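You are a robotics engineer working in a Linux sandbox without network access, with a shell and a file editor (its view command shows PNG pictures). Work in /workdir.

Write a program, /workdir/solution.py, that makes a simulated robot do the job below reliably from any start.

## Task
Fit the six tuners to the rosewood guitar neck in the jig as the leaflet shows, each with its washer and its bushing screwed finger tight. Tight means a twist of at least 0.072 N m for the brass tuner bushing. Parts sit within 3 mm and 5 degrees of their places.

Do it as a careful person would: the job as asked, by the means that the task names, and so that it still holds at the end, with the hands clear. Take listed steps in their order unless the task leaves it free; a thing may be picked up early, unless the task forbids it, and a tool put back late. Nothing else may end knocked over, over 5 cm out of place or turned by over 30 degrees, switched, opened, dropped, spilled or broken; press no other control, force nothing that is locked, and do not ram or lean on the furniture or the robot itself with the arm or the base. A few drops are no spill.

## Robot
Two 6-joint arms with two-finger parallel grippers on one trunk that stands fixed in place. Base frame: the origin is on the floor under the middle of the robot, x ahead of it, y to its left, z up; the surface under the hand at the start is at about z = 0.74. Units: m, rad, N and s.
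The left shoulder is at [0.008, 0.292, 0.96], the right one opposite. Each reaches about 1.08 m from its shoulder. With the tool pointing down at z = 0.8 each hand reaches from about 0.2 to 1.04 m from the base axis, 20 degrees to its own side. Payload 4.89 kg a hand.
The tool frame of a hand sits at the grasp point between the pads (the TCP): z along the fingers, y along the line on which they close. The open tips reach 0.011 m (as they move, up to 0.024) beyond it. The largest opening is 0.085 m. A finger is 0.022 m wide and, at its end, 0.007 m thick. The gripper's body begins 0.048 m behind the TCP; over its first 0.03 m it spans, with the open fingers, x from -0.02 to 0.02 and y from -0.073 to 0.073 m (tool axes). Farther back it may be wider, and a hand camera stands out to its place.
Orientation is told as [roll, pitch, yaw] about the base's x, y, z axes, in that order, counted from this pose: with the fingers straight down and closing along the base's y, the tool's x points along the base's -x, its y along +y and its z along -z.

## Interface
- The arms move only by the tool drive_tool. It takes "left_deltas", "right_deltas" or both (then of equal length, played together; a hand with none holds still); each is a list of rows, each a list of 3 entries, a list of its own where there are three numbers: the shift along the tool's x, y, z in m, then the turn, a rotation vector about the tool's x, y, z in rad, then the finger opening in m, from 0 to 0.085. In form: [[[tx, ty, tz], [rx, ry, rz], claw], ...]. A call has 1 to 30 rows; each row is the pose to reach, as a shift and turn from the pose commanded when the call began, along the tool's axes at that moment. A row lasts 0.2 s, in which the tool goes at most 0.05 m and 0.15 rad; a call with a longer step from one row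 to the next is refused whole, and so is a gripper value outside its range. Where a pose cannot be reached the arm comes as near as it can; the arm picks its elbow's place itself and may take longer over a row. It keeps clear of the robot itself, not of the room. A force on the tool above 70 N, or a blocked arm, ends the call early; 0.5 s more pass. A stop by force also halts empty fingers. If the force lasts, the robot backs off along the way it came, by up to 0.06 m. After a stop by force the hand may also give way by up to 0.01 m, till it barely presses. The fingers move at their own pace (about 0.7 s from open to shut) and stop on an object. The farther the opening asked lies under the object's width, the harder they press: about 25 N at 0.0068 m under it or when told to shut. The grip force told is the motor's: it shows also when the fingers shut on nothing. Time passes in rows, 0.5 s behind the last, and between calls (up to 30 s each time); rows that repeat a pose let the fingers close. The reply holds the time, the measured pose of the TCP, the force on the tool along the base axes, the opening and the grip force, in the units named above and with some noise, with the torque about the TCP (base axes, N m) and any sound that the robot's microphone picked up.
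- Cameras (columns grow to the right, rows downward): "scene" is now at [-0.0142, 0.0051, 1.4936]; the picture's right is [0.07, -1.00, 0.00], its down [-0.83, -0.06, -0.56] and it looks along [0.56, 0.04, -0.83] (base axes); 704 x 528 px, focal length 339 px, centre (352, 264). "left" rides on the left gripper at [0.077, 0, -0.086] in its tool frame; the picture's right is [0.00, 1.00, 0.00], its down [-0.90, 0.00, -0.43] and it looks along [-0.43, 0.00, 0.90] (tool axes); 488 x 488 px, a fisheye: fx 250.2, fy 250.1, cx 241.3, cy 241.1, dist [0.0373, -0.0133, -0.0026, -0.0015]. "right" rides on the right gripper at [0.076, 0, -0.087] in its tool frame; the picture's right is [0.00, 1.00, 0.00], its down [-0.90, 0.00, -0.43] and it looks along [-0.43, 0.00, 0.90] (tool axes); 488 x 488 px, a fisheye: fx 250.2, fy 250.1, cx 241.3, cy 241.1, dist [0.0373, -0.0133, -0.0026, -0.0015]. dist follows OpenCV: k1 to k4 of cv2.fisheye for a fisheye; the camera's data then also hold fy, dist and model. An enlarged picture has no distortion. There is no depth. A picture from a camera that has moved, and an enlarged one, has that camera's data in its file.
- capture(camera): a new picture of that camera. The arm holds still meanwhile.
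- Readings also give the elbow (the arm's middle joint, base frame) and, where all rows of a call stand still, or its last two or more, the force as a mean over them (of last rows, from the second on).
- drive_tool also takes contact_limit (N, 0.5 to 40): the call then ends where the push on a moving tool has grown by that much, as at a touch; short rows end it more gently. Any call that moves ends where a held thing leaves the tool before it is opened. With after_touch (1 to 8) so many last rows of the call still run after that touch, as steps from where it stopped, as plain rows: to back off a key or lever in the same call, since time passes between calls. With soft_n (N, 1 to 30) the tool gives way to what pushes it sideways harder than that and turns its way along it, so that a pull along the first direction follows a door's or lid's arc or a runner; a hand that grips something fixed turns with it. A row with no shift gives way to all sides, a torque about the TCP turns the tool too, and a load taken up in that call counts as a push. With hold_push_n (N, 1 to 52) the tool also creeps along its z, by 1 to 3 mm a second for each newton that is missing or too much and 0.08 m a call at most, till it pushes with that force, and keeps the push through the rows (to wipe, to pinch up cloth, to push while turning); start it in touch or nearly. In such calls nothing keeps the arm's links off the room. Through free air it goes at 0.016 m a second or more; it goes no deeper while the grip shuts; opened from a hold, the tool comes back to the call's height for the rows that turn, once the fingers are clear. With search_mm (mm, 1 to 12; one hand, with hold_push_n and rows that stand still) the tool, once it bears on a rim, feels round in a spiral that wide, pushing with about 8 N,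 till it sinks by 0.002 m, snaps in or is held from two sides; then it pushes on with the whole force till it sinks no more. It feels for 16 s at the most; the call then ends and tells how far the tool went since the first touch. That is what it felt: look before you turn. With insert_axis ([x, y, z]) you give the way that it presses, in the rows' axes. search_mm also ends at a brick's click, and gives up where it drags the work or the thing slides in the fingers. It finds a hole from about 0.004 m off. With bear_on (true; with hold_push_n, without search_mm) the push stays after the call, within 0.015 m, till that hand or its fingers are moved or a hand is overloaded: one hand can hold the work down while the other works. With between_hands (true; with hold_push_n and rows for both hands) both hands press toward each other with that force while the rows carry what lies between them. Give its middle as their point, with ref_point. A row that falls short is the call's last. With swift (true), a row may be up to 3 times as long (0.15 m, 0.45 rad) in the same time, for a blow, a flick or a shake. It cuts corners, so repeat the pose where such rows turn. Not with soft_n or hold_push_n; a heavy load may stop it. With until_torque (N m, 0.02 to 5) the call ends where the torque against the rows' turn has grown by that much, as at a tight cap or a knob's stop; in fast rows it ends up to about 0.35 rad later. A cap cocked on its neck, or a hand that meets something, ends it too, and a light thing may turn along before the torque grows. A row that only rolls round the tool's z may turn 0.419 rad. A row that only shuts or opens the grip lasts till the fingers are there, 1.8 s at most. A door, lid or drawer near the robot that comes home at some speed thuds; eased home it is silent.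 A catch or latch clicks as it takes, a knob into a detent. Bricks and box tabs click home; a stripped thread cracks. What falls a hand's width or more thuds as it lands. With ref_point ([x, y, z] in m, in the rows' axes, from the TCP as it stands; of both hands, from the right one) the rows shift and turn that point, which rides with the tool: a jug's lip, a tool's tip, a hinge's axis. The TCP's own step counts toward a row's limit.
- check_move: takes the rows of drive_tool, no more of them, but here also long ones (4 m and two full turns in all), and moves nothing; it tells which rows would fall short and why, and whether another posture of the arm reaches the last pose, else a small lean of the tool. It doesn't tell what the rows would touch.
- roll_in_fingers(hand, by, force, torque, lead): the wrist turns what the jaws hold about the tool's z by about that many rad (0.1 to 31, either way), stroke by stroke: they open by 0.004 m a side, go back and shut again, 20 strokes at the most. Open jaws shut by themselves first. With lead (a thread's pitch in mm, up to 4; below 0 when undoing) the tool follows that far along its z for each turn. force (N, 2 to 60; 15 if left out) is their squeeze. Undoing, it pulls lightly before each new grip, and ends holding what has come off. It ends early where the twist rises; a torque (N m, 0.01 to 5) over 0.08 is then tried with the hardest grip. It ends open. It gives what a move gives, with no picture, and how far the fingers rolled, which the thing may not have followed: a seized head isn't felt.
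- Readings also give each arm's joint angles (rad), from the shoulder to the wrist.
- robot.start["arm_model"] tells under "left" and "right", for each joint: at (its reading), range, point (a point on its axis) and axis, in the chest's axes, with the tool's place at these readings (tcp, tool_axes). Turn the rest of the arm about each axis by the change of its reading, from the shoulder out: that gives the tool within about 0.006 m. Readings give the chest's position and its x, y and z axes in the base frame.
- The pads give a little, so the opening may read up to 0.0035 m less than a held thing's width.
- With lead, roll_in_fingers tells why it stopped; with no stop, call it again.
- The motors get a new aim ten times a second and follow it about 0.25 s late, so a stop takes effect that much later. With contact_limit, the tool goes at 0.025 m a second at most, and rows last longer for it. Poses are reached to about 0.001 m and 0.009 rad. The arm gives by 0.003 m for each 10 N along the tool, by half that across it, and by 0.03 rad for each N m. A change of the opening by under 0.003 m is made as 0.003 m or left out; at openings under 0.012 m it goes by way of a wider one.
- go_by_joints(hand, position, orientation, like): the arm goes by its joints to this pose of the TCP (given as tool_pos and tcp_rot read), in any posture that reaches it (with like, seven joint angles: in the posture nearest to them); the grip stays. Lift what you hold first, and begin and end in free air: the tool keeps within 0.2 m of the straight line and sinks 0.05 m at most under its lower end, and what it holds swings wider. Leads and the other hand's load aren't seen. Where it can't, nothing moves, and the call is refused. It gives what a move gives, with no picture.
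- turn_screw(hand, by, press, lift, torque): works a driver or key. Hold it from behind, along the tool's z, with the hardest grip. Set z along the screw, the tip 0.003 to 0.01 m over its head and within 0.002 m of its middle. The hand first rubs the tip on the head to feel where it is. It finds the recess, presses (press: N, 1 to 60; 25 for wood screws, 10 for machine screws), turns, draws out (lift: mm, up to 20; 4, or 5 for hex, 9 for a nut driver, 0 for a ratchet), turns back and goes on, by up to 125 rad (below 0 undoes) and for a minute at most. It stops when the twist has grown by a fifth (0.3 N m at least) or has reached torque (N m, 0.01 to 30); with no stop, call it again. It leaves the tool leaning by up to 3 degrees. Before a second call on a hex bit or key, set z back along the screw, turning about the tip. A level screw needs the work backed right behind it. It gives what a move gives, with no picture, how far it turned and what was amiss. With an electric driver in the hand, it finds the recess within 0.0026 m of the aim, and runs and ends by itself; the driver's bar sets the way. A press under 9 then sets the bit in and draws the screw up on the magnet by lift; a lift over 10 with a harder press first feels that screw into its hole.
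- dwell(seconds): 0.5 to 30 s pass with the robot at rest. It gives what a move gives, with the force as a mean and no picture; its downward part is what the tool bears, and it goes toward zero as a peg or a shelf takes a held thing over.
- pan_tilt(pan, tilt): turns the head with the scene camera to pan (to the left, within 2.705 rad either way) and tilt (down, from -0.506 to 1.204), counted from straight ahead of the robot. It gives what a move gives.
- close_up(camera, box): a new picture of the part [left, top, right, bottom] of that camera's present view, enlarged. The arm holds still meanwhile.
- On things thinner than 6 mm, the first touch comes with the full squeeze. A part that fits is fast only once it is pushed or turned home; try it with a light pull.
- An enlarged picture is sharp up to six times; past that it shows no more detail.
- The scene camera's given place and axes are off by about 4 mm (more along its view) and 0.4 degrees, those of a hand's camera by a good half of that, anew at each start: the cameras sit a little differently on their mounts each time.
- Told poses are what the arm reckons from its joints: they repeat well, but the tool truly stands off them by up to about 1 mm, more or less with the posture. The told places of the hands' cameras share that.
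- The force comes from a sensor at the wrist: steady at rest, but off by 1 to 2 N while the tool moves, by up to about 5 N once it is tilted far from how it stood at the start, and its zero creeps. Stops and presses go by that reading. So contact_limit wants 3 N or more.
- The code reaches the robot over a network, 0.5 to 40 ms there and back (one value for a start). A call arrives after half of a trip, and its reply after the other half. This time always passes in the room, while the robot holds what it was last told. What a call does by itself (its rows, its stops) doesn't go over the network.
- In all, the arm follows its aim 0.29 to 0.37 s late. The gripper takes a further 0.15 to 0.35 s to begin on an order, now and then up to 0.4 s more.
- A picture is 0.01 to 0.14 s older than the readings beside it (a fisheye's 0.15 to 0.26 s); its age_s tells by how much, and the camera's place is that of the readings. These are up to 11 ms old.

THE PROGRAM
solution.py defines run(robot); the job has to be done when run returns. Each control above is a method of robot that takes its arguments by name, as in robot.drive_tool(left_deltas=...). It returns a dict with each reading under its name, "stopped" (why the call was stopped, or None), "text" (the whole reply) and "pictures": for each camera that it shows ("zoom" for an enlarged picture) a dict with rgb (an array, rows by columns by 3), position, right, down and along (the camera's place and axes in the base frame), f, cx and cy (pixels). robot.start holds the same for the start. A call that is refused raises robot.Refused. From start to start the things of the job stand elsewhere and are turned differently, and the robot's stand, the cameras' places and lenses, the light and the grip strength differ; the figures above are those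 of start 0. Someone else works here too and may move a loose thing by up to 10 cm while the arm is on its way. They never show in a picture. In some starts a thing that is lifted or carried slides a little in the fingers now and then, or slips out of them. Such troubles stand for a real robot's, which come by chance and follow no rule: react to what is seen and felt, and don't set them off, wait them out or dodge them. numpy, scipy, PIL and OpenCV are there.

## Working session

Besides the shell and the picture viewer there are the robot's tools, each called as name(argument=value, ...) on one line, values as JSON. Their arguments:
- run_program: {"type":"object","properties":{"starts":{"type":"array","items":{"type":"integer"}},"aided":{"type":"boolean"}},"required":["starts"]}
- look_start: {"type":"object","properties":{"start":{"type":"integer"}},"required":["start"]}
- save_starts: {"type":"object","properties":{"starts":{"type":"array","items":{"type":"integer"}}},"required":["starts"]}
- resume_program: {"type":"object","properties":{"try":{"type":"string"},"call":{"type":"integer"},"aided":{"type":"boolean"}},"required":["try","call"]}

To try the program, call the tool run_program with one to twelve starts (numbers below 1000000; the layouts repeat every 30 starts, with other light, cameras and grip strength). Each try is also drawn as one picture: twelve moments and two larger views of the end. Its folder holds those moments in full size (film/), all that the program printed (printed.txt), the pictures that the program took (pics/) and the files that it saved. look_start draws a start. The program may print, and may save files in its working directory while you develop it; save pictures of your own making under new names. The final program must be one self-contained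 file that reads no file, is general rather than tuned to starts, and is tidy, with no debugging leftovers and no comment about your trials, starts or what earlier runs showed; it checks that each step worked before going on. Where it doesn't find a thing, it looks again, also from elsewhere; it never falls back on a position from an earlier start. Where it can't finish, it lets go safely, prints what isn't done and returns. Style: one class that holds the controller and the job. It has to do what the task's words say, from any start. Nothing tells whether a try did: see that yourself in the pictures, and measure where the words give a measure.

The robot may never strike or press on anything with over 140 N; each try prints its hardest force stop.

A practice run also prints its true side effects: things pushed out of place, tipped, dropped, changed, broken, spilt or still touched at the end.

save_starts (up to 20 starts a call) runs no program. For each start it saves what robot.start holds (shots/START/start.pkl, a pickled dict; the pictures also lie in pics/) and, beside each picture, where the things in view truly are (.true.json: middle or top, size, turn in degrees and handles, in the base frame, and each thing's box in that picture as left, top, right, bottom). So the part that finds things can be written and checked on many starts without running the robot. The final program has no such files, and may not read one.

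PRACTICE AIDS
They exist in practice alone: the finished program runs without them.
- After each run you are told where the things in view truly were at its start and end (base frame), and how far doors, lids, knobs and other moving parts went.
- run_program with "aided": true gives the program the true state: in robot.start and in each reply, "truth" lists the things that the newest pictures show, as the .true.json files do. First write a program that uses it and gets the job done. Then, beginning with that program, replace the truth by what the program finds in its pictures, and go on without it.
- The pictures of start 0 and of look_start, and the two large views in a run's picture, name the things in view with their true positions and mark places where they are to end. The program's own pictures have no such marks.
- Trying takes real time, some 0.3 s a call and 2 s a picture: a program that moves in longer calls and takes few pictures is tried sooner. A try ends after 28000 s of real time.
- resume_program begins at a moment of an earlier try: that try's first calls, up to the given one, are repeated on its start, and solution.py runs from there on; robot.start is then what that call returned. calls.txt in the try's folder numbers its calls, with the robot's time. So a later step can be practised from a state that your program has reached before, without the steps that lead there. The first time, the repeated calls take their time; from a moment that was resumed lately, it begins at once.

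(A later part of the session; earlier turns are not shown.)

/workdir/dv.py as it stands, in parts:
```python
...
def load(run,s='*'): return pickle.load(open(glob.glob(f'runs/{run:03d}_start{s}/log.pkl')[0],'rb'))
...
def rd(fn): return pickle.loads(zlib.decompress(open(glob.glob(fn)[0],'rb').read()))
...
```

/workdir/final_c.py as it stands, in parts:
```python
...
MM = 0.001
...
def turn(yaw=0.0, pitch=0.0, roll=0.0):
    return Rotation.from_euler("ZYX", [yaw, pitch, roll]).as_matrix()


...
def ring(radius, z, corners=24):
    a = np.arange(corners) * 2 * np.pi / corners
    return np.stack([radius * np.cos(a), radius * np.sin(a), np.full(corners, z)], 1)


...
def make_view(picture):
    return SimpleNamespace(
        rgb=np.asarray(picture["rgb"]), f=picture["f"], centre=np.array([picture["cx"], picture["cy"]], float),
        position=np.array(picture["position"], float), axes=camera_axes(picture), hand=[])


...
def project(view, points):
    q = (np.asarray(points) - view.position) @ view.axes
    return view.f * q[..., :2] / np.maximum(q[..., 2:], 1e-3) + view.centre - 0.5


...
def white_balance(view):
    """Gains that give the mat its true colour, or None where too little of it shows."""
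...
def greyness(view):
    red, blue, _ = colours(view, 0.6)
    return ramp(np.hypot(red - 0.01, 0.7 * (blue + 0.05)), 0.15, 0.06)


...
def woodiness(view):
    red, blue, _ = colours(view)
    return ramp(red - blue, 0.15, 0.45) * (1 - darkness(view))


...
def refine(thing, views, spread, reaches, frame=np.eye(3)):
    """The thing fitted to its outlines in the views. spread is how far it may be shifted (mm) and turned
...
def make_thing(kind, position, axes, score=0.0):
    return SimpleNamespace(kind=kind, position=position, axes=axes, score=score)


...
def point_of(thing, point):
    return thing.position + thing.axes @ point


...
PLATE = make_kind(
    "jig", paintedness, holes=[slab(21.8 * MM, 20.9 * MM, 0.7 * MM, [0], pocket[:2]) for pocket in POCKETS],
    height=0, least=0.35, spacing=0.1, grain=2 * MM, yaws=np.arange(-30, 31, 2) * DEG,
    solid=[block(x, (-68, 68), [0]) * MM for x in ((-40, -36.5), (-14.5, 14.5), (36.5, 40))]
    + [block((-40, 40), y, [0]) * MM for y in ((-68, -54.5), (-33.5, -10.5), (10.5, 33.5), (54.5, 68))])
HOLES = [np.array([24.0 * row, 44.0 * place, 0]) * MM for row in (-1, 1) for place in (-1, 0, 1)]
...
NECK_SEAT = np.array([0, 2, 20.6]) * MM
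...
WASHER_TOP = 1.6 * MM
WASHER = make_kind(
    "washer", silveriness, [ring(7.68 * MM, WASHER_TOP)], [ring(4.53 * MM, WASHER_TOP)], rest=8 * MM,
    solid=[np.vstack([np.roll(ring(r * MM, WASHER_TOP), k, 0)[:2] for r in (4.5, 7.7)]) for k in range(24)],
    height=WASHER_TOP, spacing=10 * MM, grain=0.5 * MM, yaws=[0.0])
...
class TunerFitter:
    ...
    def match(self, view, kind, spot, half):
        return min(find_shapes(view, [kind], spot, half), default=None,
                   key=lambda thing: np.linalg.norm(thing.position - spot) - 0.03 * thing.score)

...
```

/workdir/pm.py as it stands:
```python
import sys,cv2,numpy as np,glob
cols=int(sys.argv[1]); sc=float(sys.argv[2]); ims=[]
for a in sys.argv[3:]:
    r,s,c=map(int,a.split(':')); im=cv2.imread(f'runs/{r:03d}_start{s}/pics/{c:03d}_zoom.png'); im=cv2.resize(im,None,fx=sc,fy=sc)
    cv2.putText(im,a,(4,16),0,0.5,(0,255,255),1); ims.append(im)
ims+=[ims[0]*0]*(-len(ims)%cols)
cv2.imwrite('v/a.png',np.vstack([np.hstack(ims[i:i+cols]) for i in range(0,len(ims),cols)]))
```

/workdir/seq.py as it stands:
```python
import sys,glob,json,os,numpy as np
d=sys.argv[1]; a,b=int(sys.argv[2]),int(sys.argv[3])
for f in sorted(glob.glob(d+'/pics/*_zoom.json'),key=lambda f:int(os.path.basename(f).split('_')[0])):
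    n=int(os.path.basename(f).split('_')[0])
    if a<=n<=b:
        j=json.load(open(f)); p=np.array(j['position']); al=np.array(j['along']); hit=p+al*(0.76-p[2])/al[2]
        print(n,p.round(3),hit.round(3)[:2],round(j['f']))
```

```bash
cd /workdir && python3 pm.py 4 0.95 40:223:740 40:223:894 40:223:905 40:223:931 40:223:889 40:223:883 40:223:828 40:223:937; python3 seq.py runs/040_start199 600 1000 | awk '$NF<500 || $NF>1300' | tail -32 | tr '\n' ';'; echo; python3 seq.py runs/040_start205 500 860 | awk '$NF<500 || $NF>1300' | tail -22| tr '\n' ';'
```

```text
661 [0.306 0.2   0.941] [0.371 0.141] 1477;667 [0.307 0.198 0.94 ] [0.37  0.142] 1475;690 [0.357 0.116 0.941] [0.418 0.054] 1448;691 [0.357 0.116 0.941] [0.418 0.054] 1473;701 [0.356 0.115 0.938] [0.418 0.053] 1475;723 [0.354 0.156 0.941] [0.418 0.098] 1448;724 [0.354 0.156 0.941] [0.418 0.098] 1477;735 [0.354 0.156 0.939] [0.417 0.098] 1475;744 [ 0.278 -0.175  1.088] [ 0.336 -0.111] 428;750 [0.267 0.034 1.083] [ 0.316 -0.055] 453;756 [ 0.37  -0.4    1.072] [ 0.369 -0.402] 440;762 [0.318 0.23  1.081] [0.365 0.195] 438;766 [0.505 0.254 1.083] [0.601 0.219] 465;771 [0.506 0.035 1.084] [ 0.583 -0.033] 428;775 [ 0.494 -0.168  1.082] [ 0.569 -0.268] 430;780 [0.369 0.476 1.075] [0.393 0.481] 445;784 [0.41  0.151 0.964] [0.461 0.111] 1346;788 [0.387 0.107 1.125] [0.468 0.026] 427;794 [ 0.306 -0.215  1.084] [ 0.346 -0.183] 435;800 [ 0.266 -0.025  1.084] [ 0.309 -0.118] 466;822 [0.35  0.195 0.941] [0.419 0.142] 1448;823 [0.35  0.195 0.941] [0.419 0.142] 1475;830 [0.351 0.196 0.939] [0.418 0.142] 1475;839 [ 0.278 -0.177  1.08 ] [ 0.335 -0.113] 428;852 [0.386 0.254 1.075] [0.473 0.21 ] 422;902 [0.363 0.062 0.967] [ 0.363 -0.011] 1344;903 [0.363 0.062 0.967] [ 0.363 -0.01 ] 1461;913 [0.313 0.003 0.938] [0.369 0.067] 1470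;918 [0.313 0.118 0.938] [0.368 0.054] 1470;940 [0.313 0.118 0.938] [0.368 0.054] 1470;945 [0.314 0.002 0.938] [0.368 0.067] 1468;988 [0.384 0.255 1.075] [0.473 0.21 ] 424;
658 [ 0.319 -0.083  1.087] [ 0.366 -0.175] 459;662 [0.318 0.137 1.088] [0.387 0.061] 429;668 [ 0.355 -0.291  1.082] [ 0.409 -0.267] 479;674 [0.371 0.348 1.086] [0.432 0.333] 451;678 [0.556 0.357 1.088] [0.656 0.345] 433;682 [0.556 0.138 1.088] [0.645 0.086] 453;686 [ 0.557 -0.082  1.088] [ 0.629 -0.155] 429;691 [0.352 0.569 1.087] [0.435 0.611] 461;695 [0.46  0.253 0.969] [0.521 0.227] 1350;699 [0.436 0.21  1.13 ] [0.537 0.151] 452;705 [ 0.319 -0.143  1.089] [ 0.362 -0.237] 469;727 [0.392 0.28  0.941] [0.47  0.246] 1437;728 [0.392 0.28  0.941] [0.47  0.246] 1470;735 [0.39  0.282 0.938] [0.471 0.247] 1470;740 [ 0.318 -0.083  1.08 ] [ 0.364 -0.174] 459;751 [0.434 0.357 1.08 ] [0.534 0.341] 403;801 [0.413 0.164 0.968] [0.412 0.09 ] 1327;802 [0.413 0.164 0.968] [0.412 0.09 ] 1455;813 [0.364 0.104 0.938] [0.419 0.169] 1464;818 [0.364 0.219 0.939] [0.418 0.155] 1466;848 [0.364 0.22  0.939] [0.419 0.154] 1466;853 [0.364 0.104 0.938] [0.419 0.17 ] 1466;
```

View /workdir/v/a.png

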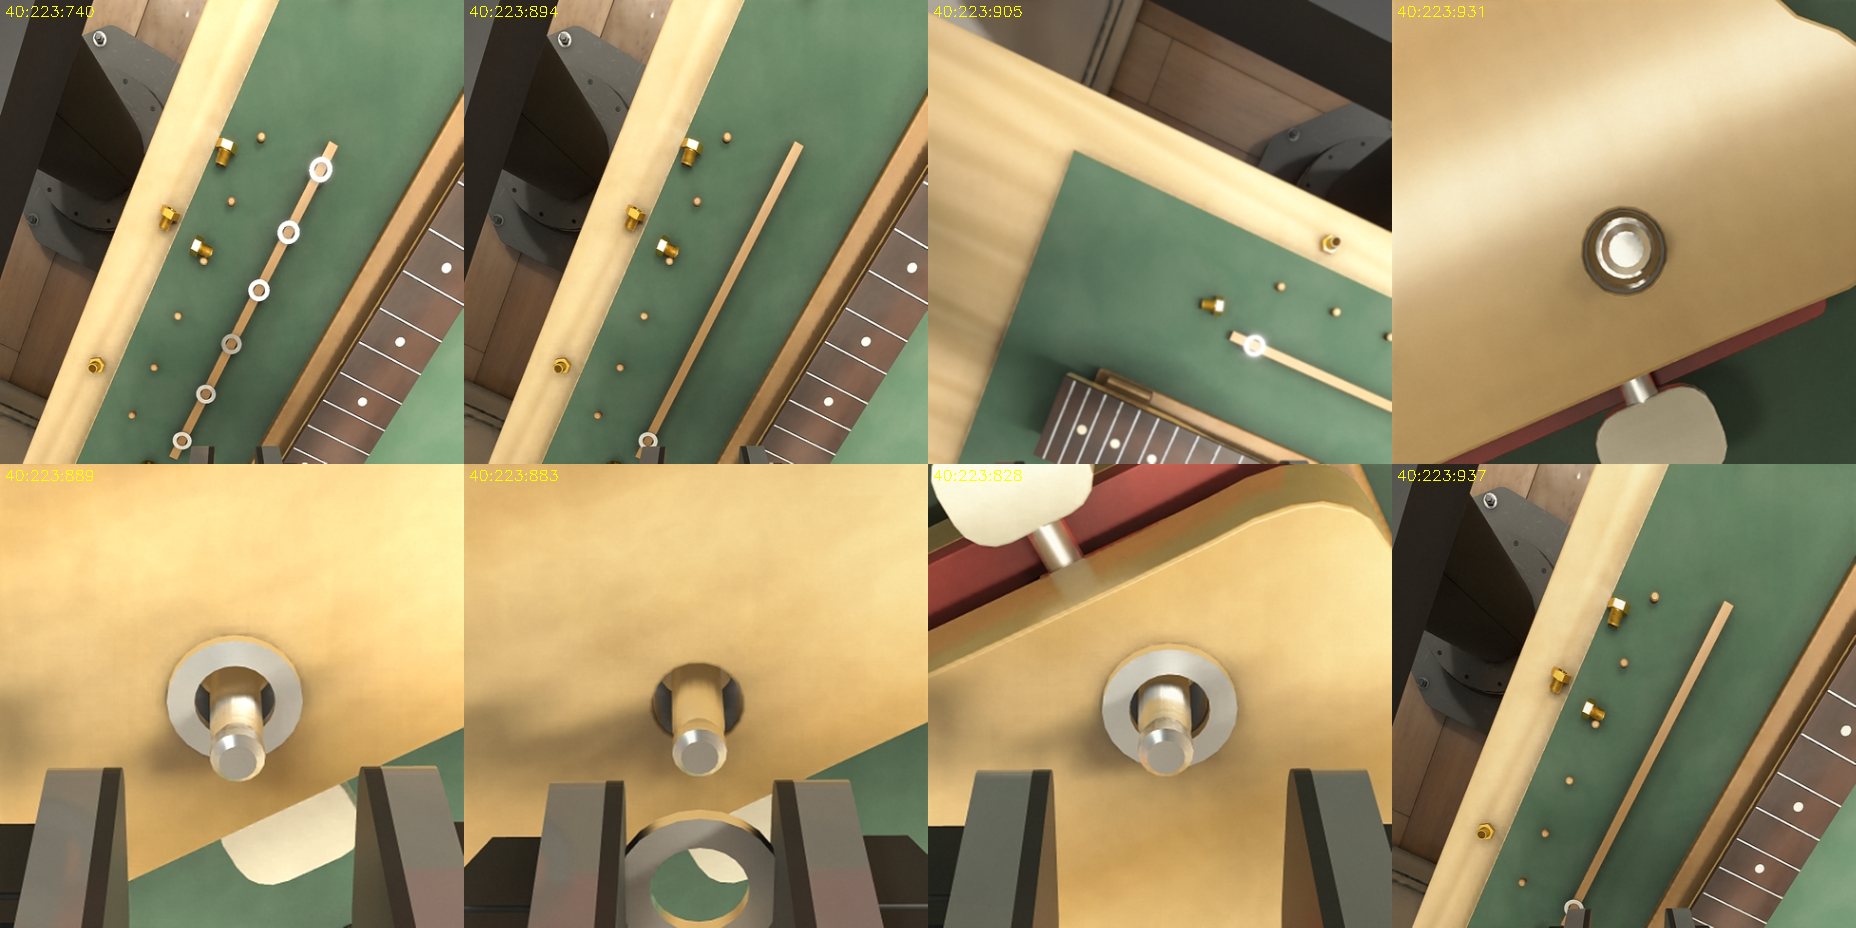

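```bash
cd /workdir && cat > w1.py <<'EOF'
from dv import *
import re
def pic(run,s,c):
    j=json.load(open(f'runs/{run:03d}_start{s}/pics/{c:03d}_zoom.json')); j['rgb']=cv2.imread(f'runs/{run:03d}_start{s}/pics/{c:03d}_zoom.png')[...,::-1]; return make_view(j)
def picwb(run,s,c,g):
    v=pic(run,s,c); v.rgb=np.minimum(v.rgb*white_balance(pic(run,s,g)),255).astype(np.uint8); return v
def measure(v,seat):
    w=refine(make_thing(WASHER,seat,np.eye(3)),[v],(1.5,1.5,0,0,0,0),(3,2,1,0.5))
    def at(img,r):
        uv=project(v,ring(r*MM,WASHER_TOP,48)+w.position); return ndimage.map_coordinates(img,uv[:,::-1].T,order=1,mode='nearest')
    g=greyness(v); wd=woodiness(v)
    return w.score,np.linalg.norm(w.position-seat)*1000,np.median(at(g,6.3)),np.median(at(g,9.2)),np.median(at(wd,6.3)),np.median(at(wd,9.2))
if __name__=='__main__':
    for run,s,c,g,seat in [(40,223,931,922,(.461,.249)),(40,205,695,686,(.461,.249)),(40,199,784,775,(.411,.149))]:
        for dx,dy in ((0,0),(.001,0),(-.001,0),(0,.001),(0,-.001)):
            print('NEG top',s,np.round(measure(picwb(run,s,c,g),np.array([seat[0]+dx,seat[1]+dy,.798])),2))
    pos,neg,top=[],[],[]
    for f in sorted(glob.glob('runs/03[56]_start*/trace.txt')):
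        d=os.path.dirname(f); T=open(f).read().split('\n')
        m=re.search(r'>> jig \[\s*([\d.]+)\s+([-\d.]+)\s+([\d.]+)\s*\] ([-\d.e]+)','\n'.join(T)); jig=make_thing(PLATE,np.array([float(m[k]) for k in (1,2,3)])/1000,turn(float(m[4])))
        seats=[point_of(jig,NECK_SEAT+h) for h in HOLES]; n=0; place=None
        for l in T:
            if re.match(r'\d+ [\d.]+ ',l): n=int(l.split()[0])
            k=re.match(r"== checkpoint \d+ \('fit_washer', \((\d)",l)
            if k: place=int(k[1])
            if l.startswith('>> washer'): pos.append(measure(rd(f'{d}/dbg/{n:04d}.view'),seats[place]))
            if l.startswith('>> seat ') and place%3==2: neg.append(measure(rd(f'{d}/dbg/{n:04d}.view'),seats[place]))
            if l.startswith('>> neck check'): v=rd(f'{d}/dbg/{n:04d}.view'); top+=[measure(v,s) for s in seats]
    for name,a in (('washer',pos),('bare slanted',neg),('bare top',top)):
        print(name,len(a)); print(np.percentile(a,[0,2,50,98,100],axis=0).round(2))
    print(seats[0])
EOF
time python3 w1.py
```

```text
NEG top 223 [0.14 0.9  0.   0.   0.8  0.8 ]
NEG top 223 [0.12 0.44 0.   0.   0.8  0.8 ]
NEG top 223 [0.13 1.07 0.   0.   0.66 0.81]
NEG top 223 [0.15 0.39 0.   0.   0.67 0.81]
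NEG top 223 [0.12 1.12 0.   0.   0.64 0.67]
NEG top 205 [0.18 1.56 0.02 0.   0.42 0.47]
NEG top 205 [0.09 1.46 0.   0.   0.53 0.58]
NEG top 205 [0.21 0.7  0.18 0.   0.38 0.44]
NEG top 205 [0.19 1.76 0.04 0.   0.42 0.46]
NEG top 205 [0.21 1.88 0.07 0.09 0.4  0.43]
NEG top 199 [0.38 1.78 0.   0.   0.9  0.89]
NEG top 199 [0.11 2.19 0.   0.   0.91 0.93]
NEG top 199 [0.38 1.6  0.   0.   0.9  0.89]
NEG top 199 [0.38 0.99 0.   0.   0.9  0.89]
NEG top 199 [0.12 1.59 0.   0.   0.87 0.94]
washer 146
[[0.27 0.06 0.   0.   0.   0.56]
 [0.78 0.13 0.62 0.   0.   0.8 ]
 [0.87 0.74 1.   0.   0.   1.  ]
 [0.92 1.67 1.   0.   0.2  1.  ]
 [0.94 2.19 1.   0.06 0.83 1.  ]]
bare slanted 48
[[0.1  0.35 0.   0.   0.57 0.78]
 [0.1  0.69 0.   0.   0.57 0.83]
 [0.14 1.35 0.   0.   0.9  1.  ]
 [0.19 2.1  0.   0.   1.   1.  ]
 [0.2  2.1  0.   0.   1.   1.  ]]
bare top 144
[[0.05 0.07 0.   0.   0.06 0.13]
 [0.05 0.17 0.   0.   0.19 0.3 ]
 [0.12 0.89 0.   0.   0.89 0.94]
 [0.35 2.31 0.56 0.43 1.   1.  ]
 [0.39 3.08 0.83 0.59 1.   1.  ]]
[0.3628 0.0613 0.7976]
real	0m13.909s
user	0m12.054s
sys	0m1.281s
```

```bash
cd /workdir && cat src/75_washers.py && cat src/30_parts.py && diff solution.py final_c.py && echo same
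```

```text
    # ------------------------------------------------------------ the washers

    def washer_grasps(self):
        """By the rim, best across the rail and with the hand upright."""
        return [(abs(np.cos(turned)) + 8 * pitch,
                 make_grasp([0, 0, 1.7 * MM], turned, pitch, 21 * MM, 14.5 * MM, slack=3.5 * MM,
                            at=TIP - np.array([6.3 * bool(pitch), 0, 4.7]) * MM))
                for pitch in np.radians([0, 15, 28]) for turned in np.radians(range(0, 360, 15))]

    def fit_washer(self, place):
        seat = self.seats[place]
        if not (self.setbacks and self.washer_lies(seat, self.look_down(seat, 0.17, 0.015))):
            washer, above = self.find([WASHER], [WASHER], FRONT_TILES, 0.04)
            washer.axes = self.jig.axes
            hand, grasp = self.choose(washer, self.washer_grasps(), self.clutter(washer, above))
            spot = self.free_spot(self.on_mat(-0.11, -0.13), 22 * MM) if hand == RIGHT else None
            self.hover(hand, washer, grasp)
            held = self.take(hand, self.pinpoint(hand, washer, above, [WASHER]), grasp)
            if hand == RIGHT:
                self.put_down(hand, held, grasp, spot, self.outward(hand, spot), grasp.pitch)
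                return False
            self.set_washer(held, grasp, seat)
            if not self.washer_lies(seat, self.look(LEFT, seat, 0.015)):
                raise LookupError("the washer does not lie round its post")
        self.fitted.append(make_thing(WASHER, seat, np.eye(3)))

    def set_washer(self, held, grasp, seat):
        yaw = self.outward(LEFT, seat)
        self.carry(LEFT, pose_for(held.position, seat + 35 * MM * UP, yaw, grasp.pitch))
        self.check_grip(LEFT, grasp)
        was = held.position  #dev
        held = self.in_hand(LEFT, held, 0.015, 0.3)
        self.note("held", was * 1000, held.position * 1000, held.score)  #dev
        hole = refine(make_thing(SEAT, seat, np.eye(3)), [self.look(LEFT, seat, 0.015)],
                      (1.5, 1.5, 0, 0, 0, 0), (2, 1, 0.5, 0.4))
        self.note("seat", (hole.position - seat) * 1000, hole.score)  #dev
        top = hole.position + POST_HEIGHT * UP
        self.move(LEFT, pose_for(held.position, top + 2 * MM * UP, yaw, grasp.pitch), hold=2)
        self.thread_on(LEFT, held.position, top, POST_HEIGHT + 3 * MM, 3)
        self.release(LEFT, grasp.opening, 30 * MM)

    def washer_lies(self, seat, view):
        washer = refine(make_thing(WASHER, seat, np.eye(3)), [view], (1.5, 1.5, 0, 0, 0, 0), (3, 2, 1, 0.5))
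        self.note("washer", (washer.position - seat) * 1000, washer.score)  #dev
        return washer.score > 0.4 and np.linalg.norm(washer.position - seat) < 2.8 * MM


def find_shapes(view, kinds, centre, half):
    """Things of the kinds that stand near centre, at its height, by template matching; best first."""
    lift, step = kinds[0].height * UP, kinds[0].grain
    slant = (centre - view.position) / (centre - view.position)[2]
    size = int((1.2 * max(np.linalg.norm(np.vstack(k.solid), axis=1).max() for k in kinds) + 2 * MM) / step)
    image = kinds[0].tint(view) * (1 - silhouette(view, view.hand))
    plan, grid = plan_view(view, image, centre + lift, np.add(half, size * step), step)
    grid = grid[size:-size, size:-size]
    trials = [(kind, yaw) for kind in kinds for yaw in kind.yaws]
    score, choice = np.full(grid.shape[:2], -1.0), np.zeros(grid.shape[:2], int)
    for k, (kind, yaw) in enumerate(trials):
        shape = np.zeros((2 * size + 1, 2 * size + 1), np.uint8)
        for part in placed(kind.solid, -lift, turn(yaw)):
            corners = (part - part[:, 2:] * slant)[:, 1::-1] / step + size
            cv2.fillConvexPoly(shape, cv2.convexHull(np.round(corners * 16).astype(np.int32)), 1, cv2.LINE_8, 4)
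        rim = cv2.dilate(shape, np.ones((3, 3), np.uint8), iterations=max(int(2 * MM / step), 2, size // 8))
        pattern = np.where(shape, 1 / shape.sum(), -1.0 * rim / (rim.sum() - shape.sum()))
        result = cv2.matchTemplate(plan, pattern.astype(np.float32), cv2.TM_CCORR)
        choice[result > score] = k
        score = np.maximum(score, result)
    things = []
    while score.max() > kinds[0].least:
        best = np.unravel_index(score.argmax(), score.shape)
        kind, yaw = trials[choice[best]]
        things.append(make_thing(kind, grid[best] - lift, turn(yaw), score[best]))
        score[np.linalg.norm(grid - grid[best], axis=-1) < kind.spacing] = -1
    return things


def refine(thing, views, spread, reaches, frame=np.eye(3)):
    """The thing fitted to its outlines in the views. spread is how far it may be shifted (mm) and turned
    (degrees) along the frame's axes; its score becomes the least share of outline found in a view.
    The arm's errors differ with its posture, so the last view counts and the others may lie a little aside."""
    kind = thing.kind
    groups = [(parts, sign) for parts, sign in ((kind.edged, 1), (kind.holes, -1)) if parts]

    def moved(x, view):
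        aside = np.r_[x[6:], 0] * (view is not views[-1])
        return thing.position + frame @ x[:3] + aside, rotation(frame @ x[3:6]) @ thing.axes

    def scene(x):
        return [(view, placed(parts, *moved(x, view)), placed(kind.plain, *moved(x, view)) + view.hand)
                for view in views for parts, _ in groups]

    images = [sign * tint for tint in map(kind.tint, views) for _, sign in groups]
    spread = np.r_[np.maximum(spread, 1e-3) * np.repeat([MM, DEG], 3), VIEW_ERROR, VIEW_ERROR]
    x, shares = fit_outlines(images, scene, np.zeros(8), spread, np.array(reaches) * MM)
    return make_thing(kind, *moved(x, views[-1]), np.reshape(shares, (len(views), -1)).mean(1).min())


def crossing(first, second):
    """Where a thing is that two views, each paired with its match, have found in an assumed plane."""
    lift = first[1].kind.height * UP
    across, sums = np.eye(3) * 1e-3, first[1].position * 1e-3
    for view, thing in (first, second):
        ray = thing.position + lift - view.position
        flat = np.eye(3) - np.outer(ray, ray) / (ray @ ray)
        across, sums = across + flat, sums + flat @ thing.position
    return np.linalg.solve(across, sums)


def make_thing(kind, position, axes, score=0.0):
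    return SimpleNamespace(kind=kind, position=position, axes=axes, score=score)


def is_among(thing, kinds):
    return any(thing.kind is kind for kind in kinds)


def point_of(thing, point):
    return thing.position + thing.axes @ point


# ---------------------------------------------------------------- the parts

def finger_pads(opening):
    face = slab(22 * MM, 37.5 * MM, 3.7 * MM, [0], (0, tip_reach(opening) - 18.75 * MM))[:, [0, 2, 1]]
    return [np.vstack([face + [0, side * (opening / 2 + back), 0] for back in (0, 6.5 * MM)]) for side in (-1, 1)]


def finger_links(opening):
    tip = tip_reach(opening) * UP
    backs = [block((-13, 13), (5 * side, 20 * side), (-30, 3)) * MM + [0, side * opening / 2, 0] for side in (-1, 1)]
    return [part + tip for part in backs + [block((-13, 13), (-60, 60), (-45, -36)) * MM]]


def make_kind(name, tint, edged=(), holes=(), plain=(), solid=None, rest=0.0, least=0.5, **search):
    """What a sort of thing looks like. In the image that tint makes, its edged parts are bright, its
    holes are dark and its plain parts only hide. Its solid parts make the template, which is sought
    at the given yaws and grain in the plane at its height; two such things lie spacing apart, and
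    rest above the mat when they are loose."""
    return SimpleNamespace(name=name, tint=tint, edged=list(edged), holes=list(holes), plain=list(plain),
                           solid=solid or [*edged, *plain], rest=rest, least=least, **search)


def tuner_kind(name, side, up=UP):
    """A tuner at rest, with its origin on the ground under the middle of its body. Its post is up and its
    key toward -x; or else it has toppled so that another of its directions is up, with the post toward +x."""
    foot = np.array([1.5 * MM, 2 * MM * side, 0])
    parts = [slab(20.8 * MM, 19.9 * MM, 0.8 * MM, [0, 10.1 * MM]),
             slab(14 * MM, 18 * MM, 5 * MM, [5.9 * MM, 10.7 * MM], (-25.3 * MM, -4 * MM * side)),
             slab(10 * MM, 4 * MM, 0.5 * MM, [7 * MM, 9 * MM], (-14.5 * MM, -4 * MM * side)),
             np.vstack([ring(3 * MM, 10 * MM), ring(3 * MM, 38 * MM)]) + foot]
    toppled = up is not UP
    frame = Rotation.align_vectors([UP, [1, 0, 0]], [up, UP], [1e6, 1])[0].as_matrix() if toppled else np.eye(3)
    points = np.vstack(parts) @ frame.T
    body, key, shaft, post = placed(parts, -np.r_[(frame @ parts[0].mean(0))[:2], points[:, 2].min()], frame)
    heights = parts[0] @ np.round(up)
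    face = body[heights > heights.max() - MM]
    return make_kind(name, greyness, [face, key] + [post] * toppled, plain=[shaft] + [post] * (not toppled),
                     post=post.mean(0), key=key.mean(0), height=10 * MM, spacing=26 * MM, grain=MM,
                     least=0.43 if toppled else 0.5, yaws=np.arange(0, 360, 8) * DEG)


BASS = tuner_kind("bass tuner", 1)
TREBLE = tuner_kind("treble tuner", -1)
TOPPLED = [tuner_kind("toppled tuner", side, np.array(up) * [1, side, 1])
           for side in (1, -1) for up in ([0, -1, 0], [-1, 0, 0], [-0.09, 1, 0], [-0.09, 0.94, -0.33])]
TUNERS = [BASS, TREBLE, *TOPPLED]

PLATE_HEIGHT = 28.4 * MM
POCKET_DEPTH = 4 * MM
POCKETS = [np.array([25.5 * row, 44.0 * place, 0]) * MM for row in (-1, 1) for place in (-1, 0, 1)]
PLATE = make_kind(
    "jig", paintedness, holes=[slab(21.8 * MM, 20.9 * MM, 0.7 * MM, [0], pocket[:2]) for pocket in POCKETS],
    height=0, least=0.35, spacing=0.1, grain=2 * MM, yaws=np.arange(-30, 31, 2) * DEG,
    solid=[block(x, (-68, 68), [0]) * MM for x in ((-40, -36.5), (-14.5, 14.5), (36.5, 40))]
    + [block((-40, 40), y, [0]) * MM for y in ((-68, -54.5), (-33.5, -10.5), (10.5, 33.5), (54.5, 68))])

HOLES = [np.array([24.0 * row, 44.0 * place, 0]) * MM for row in (-1, 1) for place in (-1, 0, 1)]
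NECK = make_kind("neck", darkness, [ring(5 * MM, 0) + hole for hole in HOLES], rest=40 * MM,
                 height=0, spacing=0.1, grain=MM, yaws=np.arange(-30, 31, 2) * DEG)
NECK_SEAT = np.array([0, 2, 20.6]) * MM
NECK_GRIPS = {LEFT: (-105 * MM, 43.5 * MM), RIGHT: (-435 * MM, 52.5 * MM)}
NECK_TILES = [(0.13, 0), (0.13, 0.18), (0.13, -0.18), (-0.1, 0)]

POST_HEIGHT = 14 * MM
POST = np.vstack([ring(3 * MM, -3 * MM), ring(3 * MM, POST_HEIGHT)])
SEAT = make_kind("hole", woodiness, holes=[ring(5 * MM, 0)], plain=[POST])

WASHER_TOP = 1.6 * MM
WASHER = make_kind(
    "washer", silveriness, [ring(7.68 * MM, WASHER_TOP)], [ring(4.53 * MM, WASHER_TOP)], rest=8 * MM,
    solid=[np.vstack([np.roll(ring(r * MM, WASHER_TOP), k, 0)[:2] for r in (4.5, 7.7)]) for k in range(24)],
    height=WASHER_TOP, spacing=10 * MM, grain=0.5 * MM, yaws=[0.0])
FRONT_TILES = [(-0.12, -0.29), (-0.12, -0.07), (-0.12, -0.51), (-0.1, 0.15),
               (0.12, 0.15), (0.12, -0.07), (0.12, -0.29), (-0.09, 0.36)]

HEAD_HEIGHT = 5 * MM
THREAD_LENGTH = 9 * MM
THREAD_PITCH_MM = 0.75
TIGHT = 0.072
BETWEEN_FINGERS = np.array([-33, 0, 24]) * MM
BUSHING = [np.vstack([ring(6.93 * MM, z, 6) for z in (0, HEAD_HEIGHT)]) @ turn(30 * DEG),
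           np.vstack([ring(4 * MM, z) for z in (-THREAD_LENGTH, 0)])]


def bushing_kind(name, tipped, yaws):
    """A bushing at rest, with its origin on the ground under its head. Its axis, from the thread to
    the head, is tipped from upright toward +x by so many degrees."""
    axes = turn(0, tipped * DEG)
    middle = axes @ UP * HEAD_HEIGHT / 2
    shoulder = -middle * [1, 1, 0] - np.vstack(placed(BUSHING, 0, axes))[:, 2].min() * UP
    return make_kind(name, brassiness, placed(BUSHING, shoulder, axes), head=shoulder + middle, frame=axes,
                     height=6 * MM, spacing=13 * MM, least=0.3, grain=0.5 * MM, yaws=np.arange(*yaws) * DEG)


FLAT = bushing_kind("bushing", 90, (0, 360, 10))
TILTED = bushing_kind("tilted bushing", 77.5, (0, 360, 10))
UPRIGHT = bushing_kind("upright bushing", 0, (0, 60, 10))
UPENDED = bushing_kind("upended bushing", 180, (0, 60, 10))
LYING, STANDING = [FLAT, TILTED], [UPRIGHT, UPENDED]
BUSHINGS = LYING + STANDING
HEAD = make_kind("bushing's head", brassiness, [BUSHING[0] - HEAD_HEIGHT / 2 * UP])

TUNER_TILES = [(-0.09, 0.15), (0.09, 0.17), (-0.09, 0.36), (0.11, 0.36), (-0.12, -0.07)]


def make_grasp(point, turned, pitch, opening, width, hover=30 * MM, at=TIP, slack=2.5 * MM):
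    """How a thing is taken: a point of it and where that is to lie at the tool, the tool's yaw against
    the thing's, its pitch, the opening before and after, the height from which it comes down, and by
    how much the fingers may stop short."""
    return SimpleNamespace(point=np.array(point, float), turned=turned, pitch=pitch, opening=opening, width=width,
                           hover=hover, at=at, slack=slack)


def pad_corner(pitch, height):
    """The point between the pads that lies in the lower corner of leaning fingers, so high above it."""
    inset = height / (np.cos(pitch) + abs(np.sin(pitch)))
    return TIP + [np.sign(pitch) * (inset - 11 * MM), 0, -inset]


def hand_points(opening):
    """Points in the fingers' ends, and points on the links and the gripper's body behind them."""
    def pairs(across, outward, back):
        points = block(across, outward, -np.array(back)) * MM + [0, opening / 2, 0] + TIP
        return np.vstack([points, points * [1, -1, 1]])

    return [pairs(np.linspace(-11, 11, 12), (-2, 0, 2, 4.5, 7), (0, 5, 10, 15)),
            np.vstack([pairs((-13, 0, 13), (9, 19), (24, 34)), pairs((-19, 0, 19), (16, 39), (44, 58))])]
same
```

```bash
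cd /workdir && cat w1.py && cat ed.py && cat src/90_run.py && wc -l solution.py && ls
```

```text
from dv import *
import re
def pic(run,s,c):
    j=json.load(open(f'runs/{run:03d}_start{s}/pics/{c:03d}_zoom.json')); j['rgb']=cv2.imread(f'runs/{run:03d}_start{s}/pics/{c:03d}_zoom.png')[...,::-1]; return make_view(j)
def picwb(run,s,c,g):
    v=pic(run,s,c); v.rgb=np.minimum(v.rgb*white_balance(pic(run,s,g)),255).astype(np.uint8); return v
def measure(v,seat):
    w=refine(make_thing(WASHER,seat,np.eye(3)),[v],(1.5,1.5,0,0,0,0),(3,2,1,0.5))
    def at(img,r):
        uv=project(v,ring(r*MM,WASHER_TOP,48)+w.position); return ndimage.map_coordinates(img,uv[:,::-1].T,order=1,mode='nearest')
    g=greyness(v); wd=woodiness(v)
    return w.score,np.linalg.norm(w.position-seat)*1000,np.median(at(g,6.3)),np.median(at(g,9.2)),np.median(at(wd,6.3)),np.median(at(wd,9.2))
if __name__=='__main__':
    for run,s,c,g,seat in [(40,223,931,922,(.461,.249)),(40,205,695,686,(.461,.249)),(40,199,784,775,(.411,.149))]:
        for dx,dy in ((0,0),(.001,0),(-.001,0),(0,.001),(0,-.001)):
            print('NEG top',s,np.round(measure(picwb(run,s,c,g),np.array([seat[0]+dx,seat[1]+dy,.798])),2))
    pos,neg,top=[],[],[]
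    for f in sorted(glob.glob('runs/03[56]_start*/trace.txt')):
        d=os.path.dirname(f); T=open(f).read().split('\n')
        m=re.search(r'>> jig \[\s*([\d.]+)\s+([-\d.]+)\s+([\d.]+)\s*\] ([-\d.e]+)','\n'.join(T)); jig=make_thing(PLATE,np.array([float(m[k]) for k in (1,2,3)])/1000,turn(float(m[4])))
        seats=[point_of(jig,NECK_SEAT+h) for h in HOLES]; n=0; place=None
        for l in T:
            if re.match(r'\d+ [\d.]+ ',l): n=int(l.split()[0])
            k=re.match(r"== checkpoint \d+ \('fit_washer', \((\d)",l)
            if k: place=int(k[1])
            if l.startswith('>> washer'): pos.append(measure(rd(f'{d}/dbg/{n:04d}.view'),seats[place]))
            if l.startswith('>> seat ') and place%3==2: neg.append(measure(rd(f'{d}/dbg/{n:04d}.view'),seats[place]))
            if l.startswith('>> neck check'): v=rd(f'{d}/dbg/{n:04d}.view'); top+=[measure(v,s) for s in seats]
    for name,a in (('washer',pos),('bare slanted',neg),('bare top',top)):
        print(name,len(a)); print(np.percentile(a,[0,2,50,98,100],axis=0).round(2))
    print(seats[0])
def sub(f,a,b):
    f='/workdir/src/'+f if not f.startswith('/') else f
    s=open(f).read(); assert s.count(a)==1,(f,a,s.count(a)); open(f,'w').write(s.replace(a,b))
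def cut(f,a,b,new):
    f='/workdir/src/'+f; s=open(f).read(); assert s.count(a)==1,(f,a,s.count(a)); i=s.index(a); j=s.index(b,i) if b else len(s)
    open(f,'w').write(s[:i]+new+s[j:])


def run(robot):
    TunerFitter(robot).work()
1420 solution.py
build.py
cal1.py
cal2.py
cal3.py
dev.py
devtail.py
dm.py
dv.py
e.py
ed.py
endviews.py
ev.sh
final_a.py
final_b.py
final_c.py
leant.py
lib0.py
lint.py
m.py
mont.py
mount0.npy
picks.py
pics
pm.py
runs
seq.py
shots
slips.py
solution.py
src
src_ctx4
src_ctx5
src_ctx6
src_ctx8
start0
strip.py
summ.py
t.py
t2.py
t3.py
t4.py
tr.sh
v
w1.py
x.py
x_033.py
x_flat031.py
```

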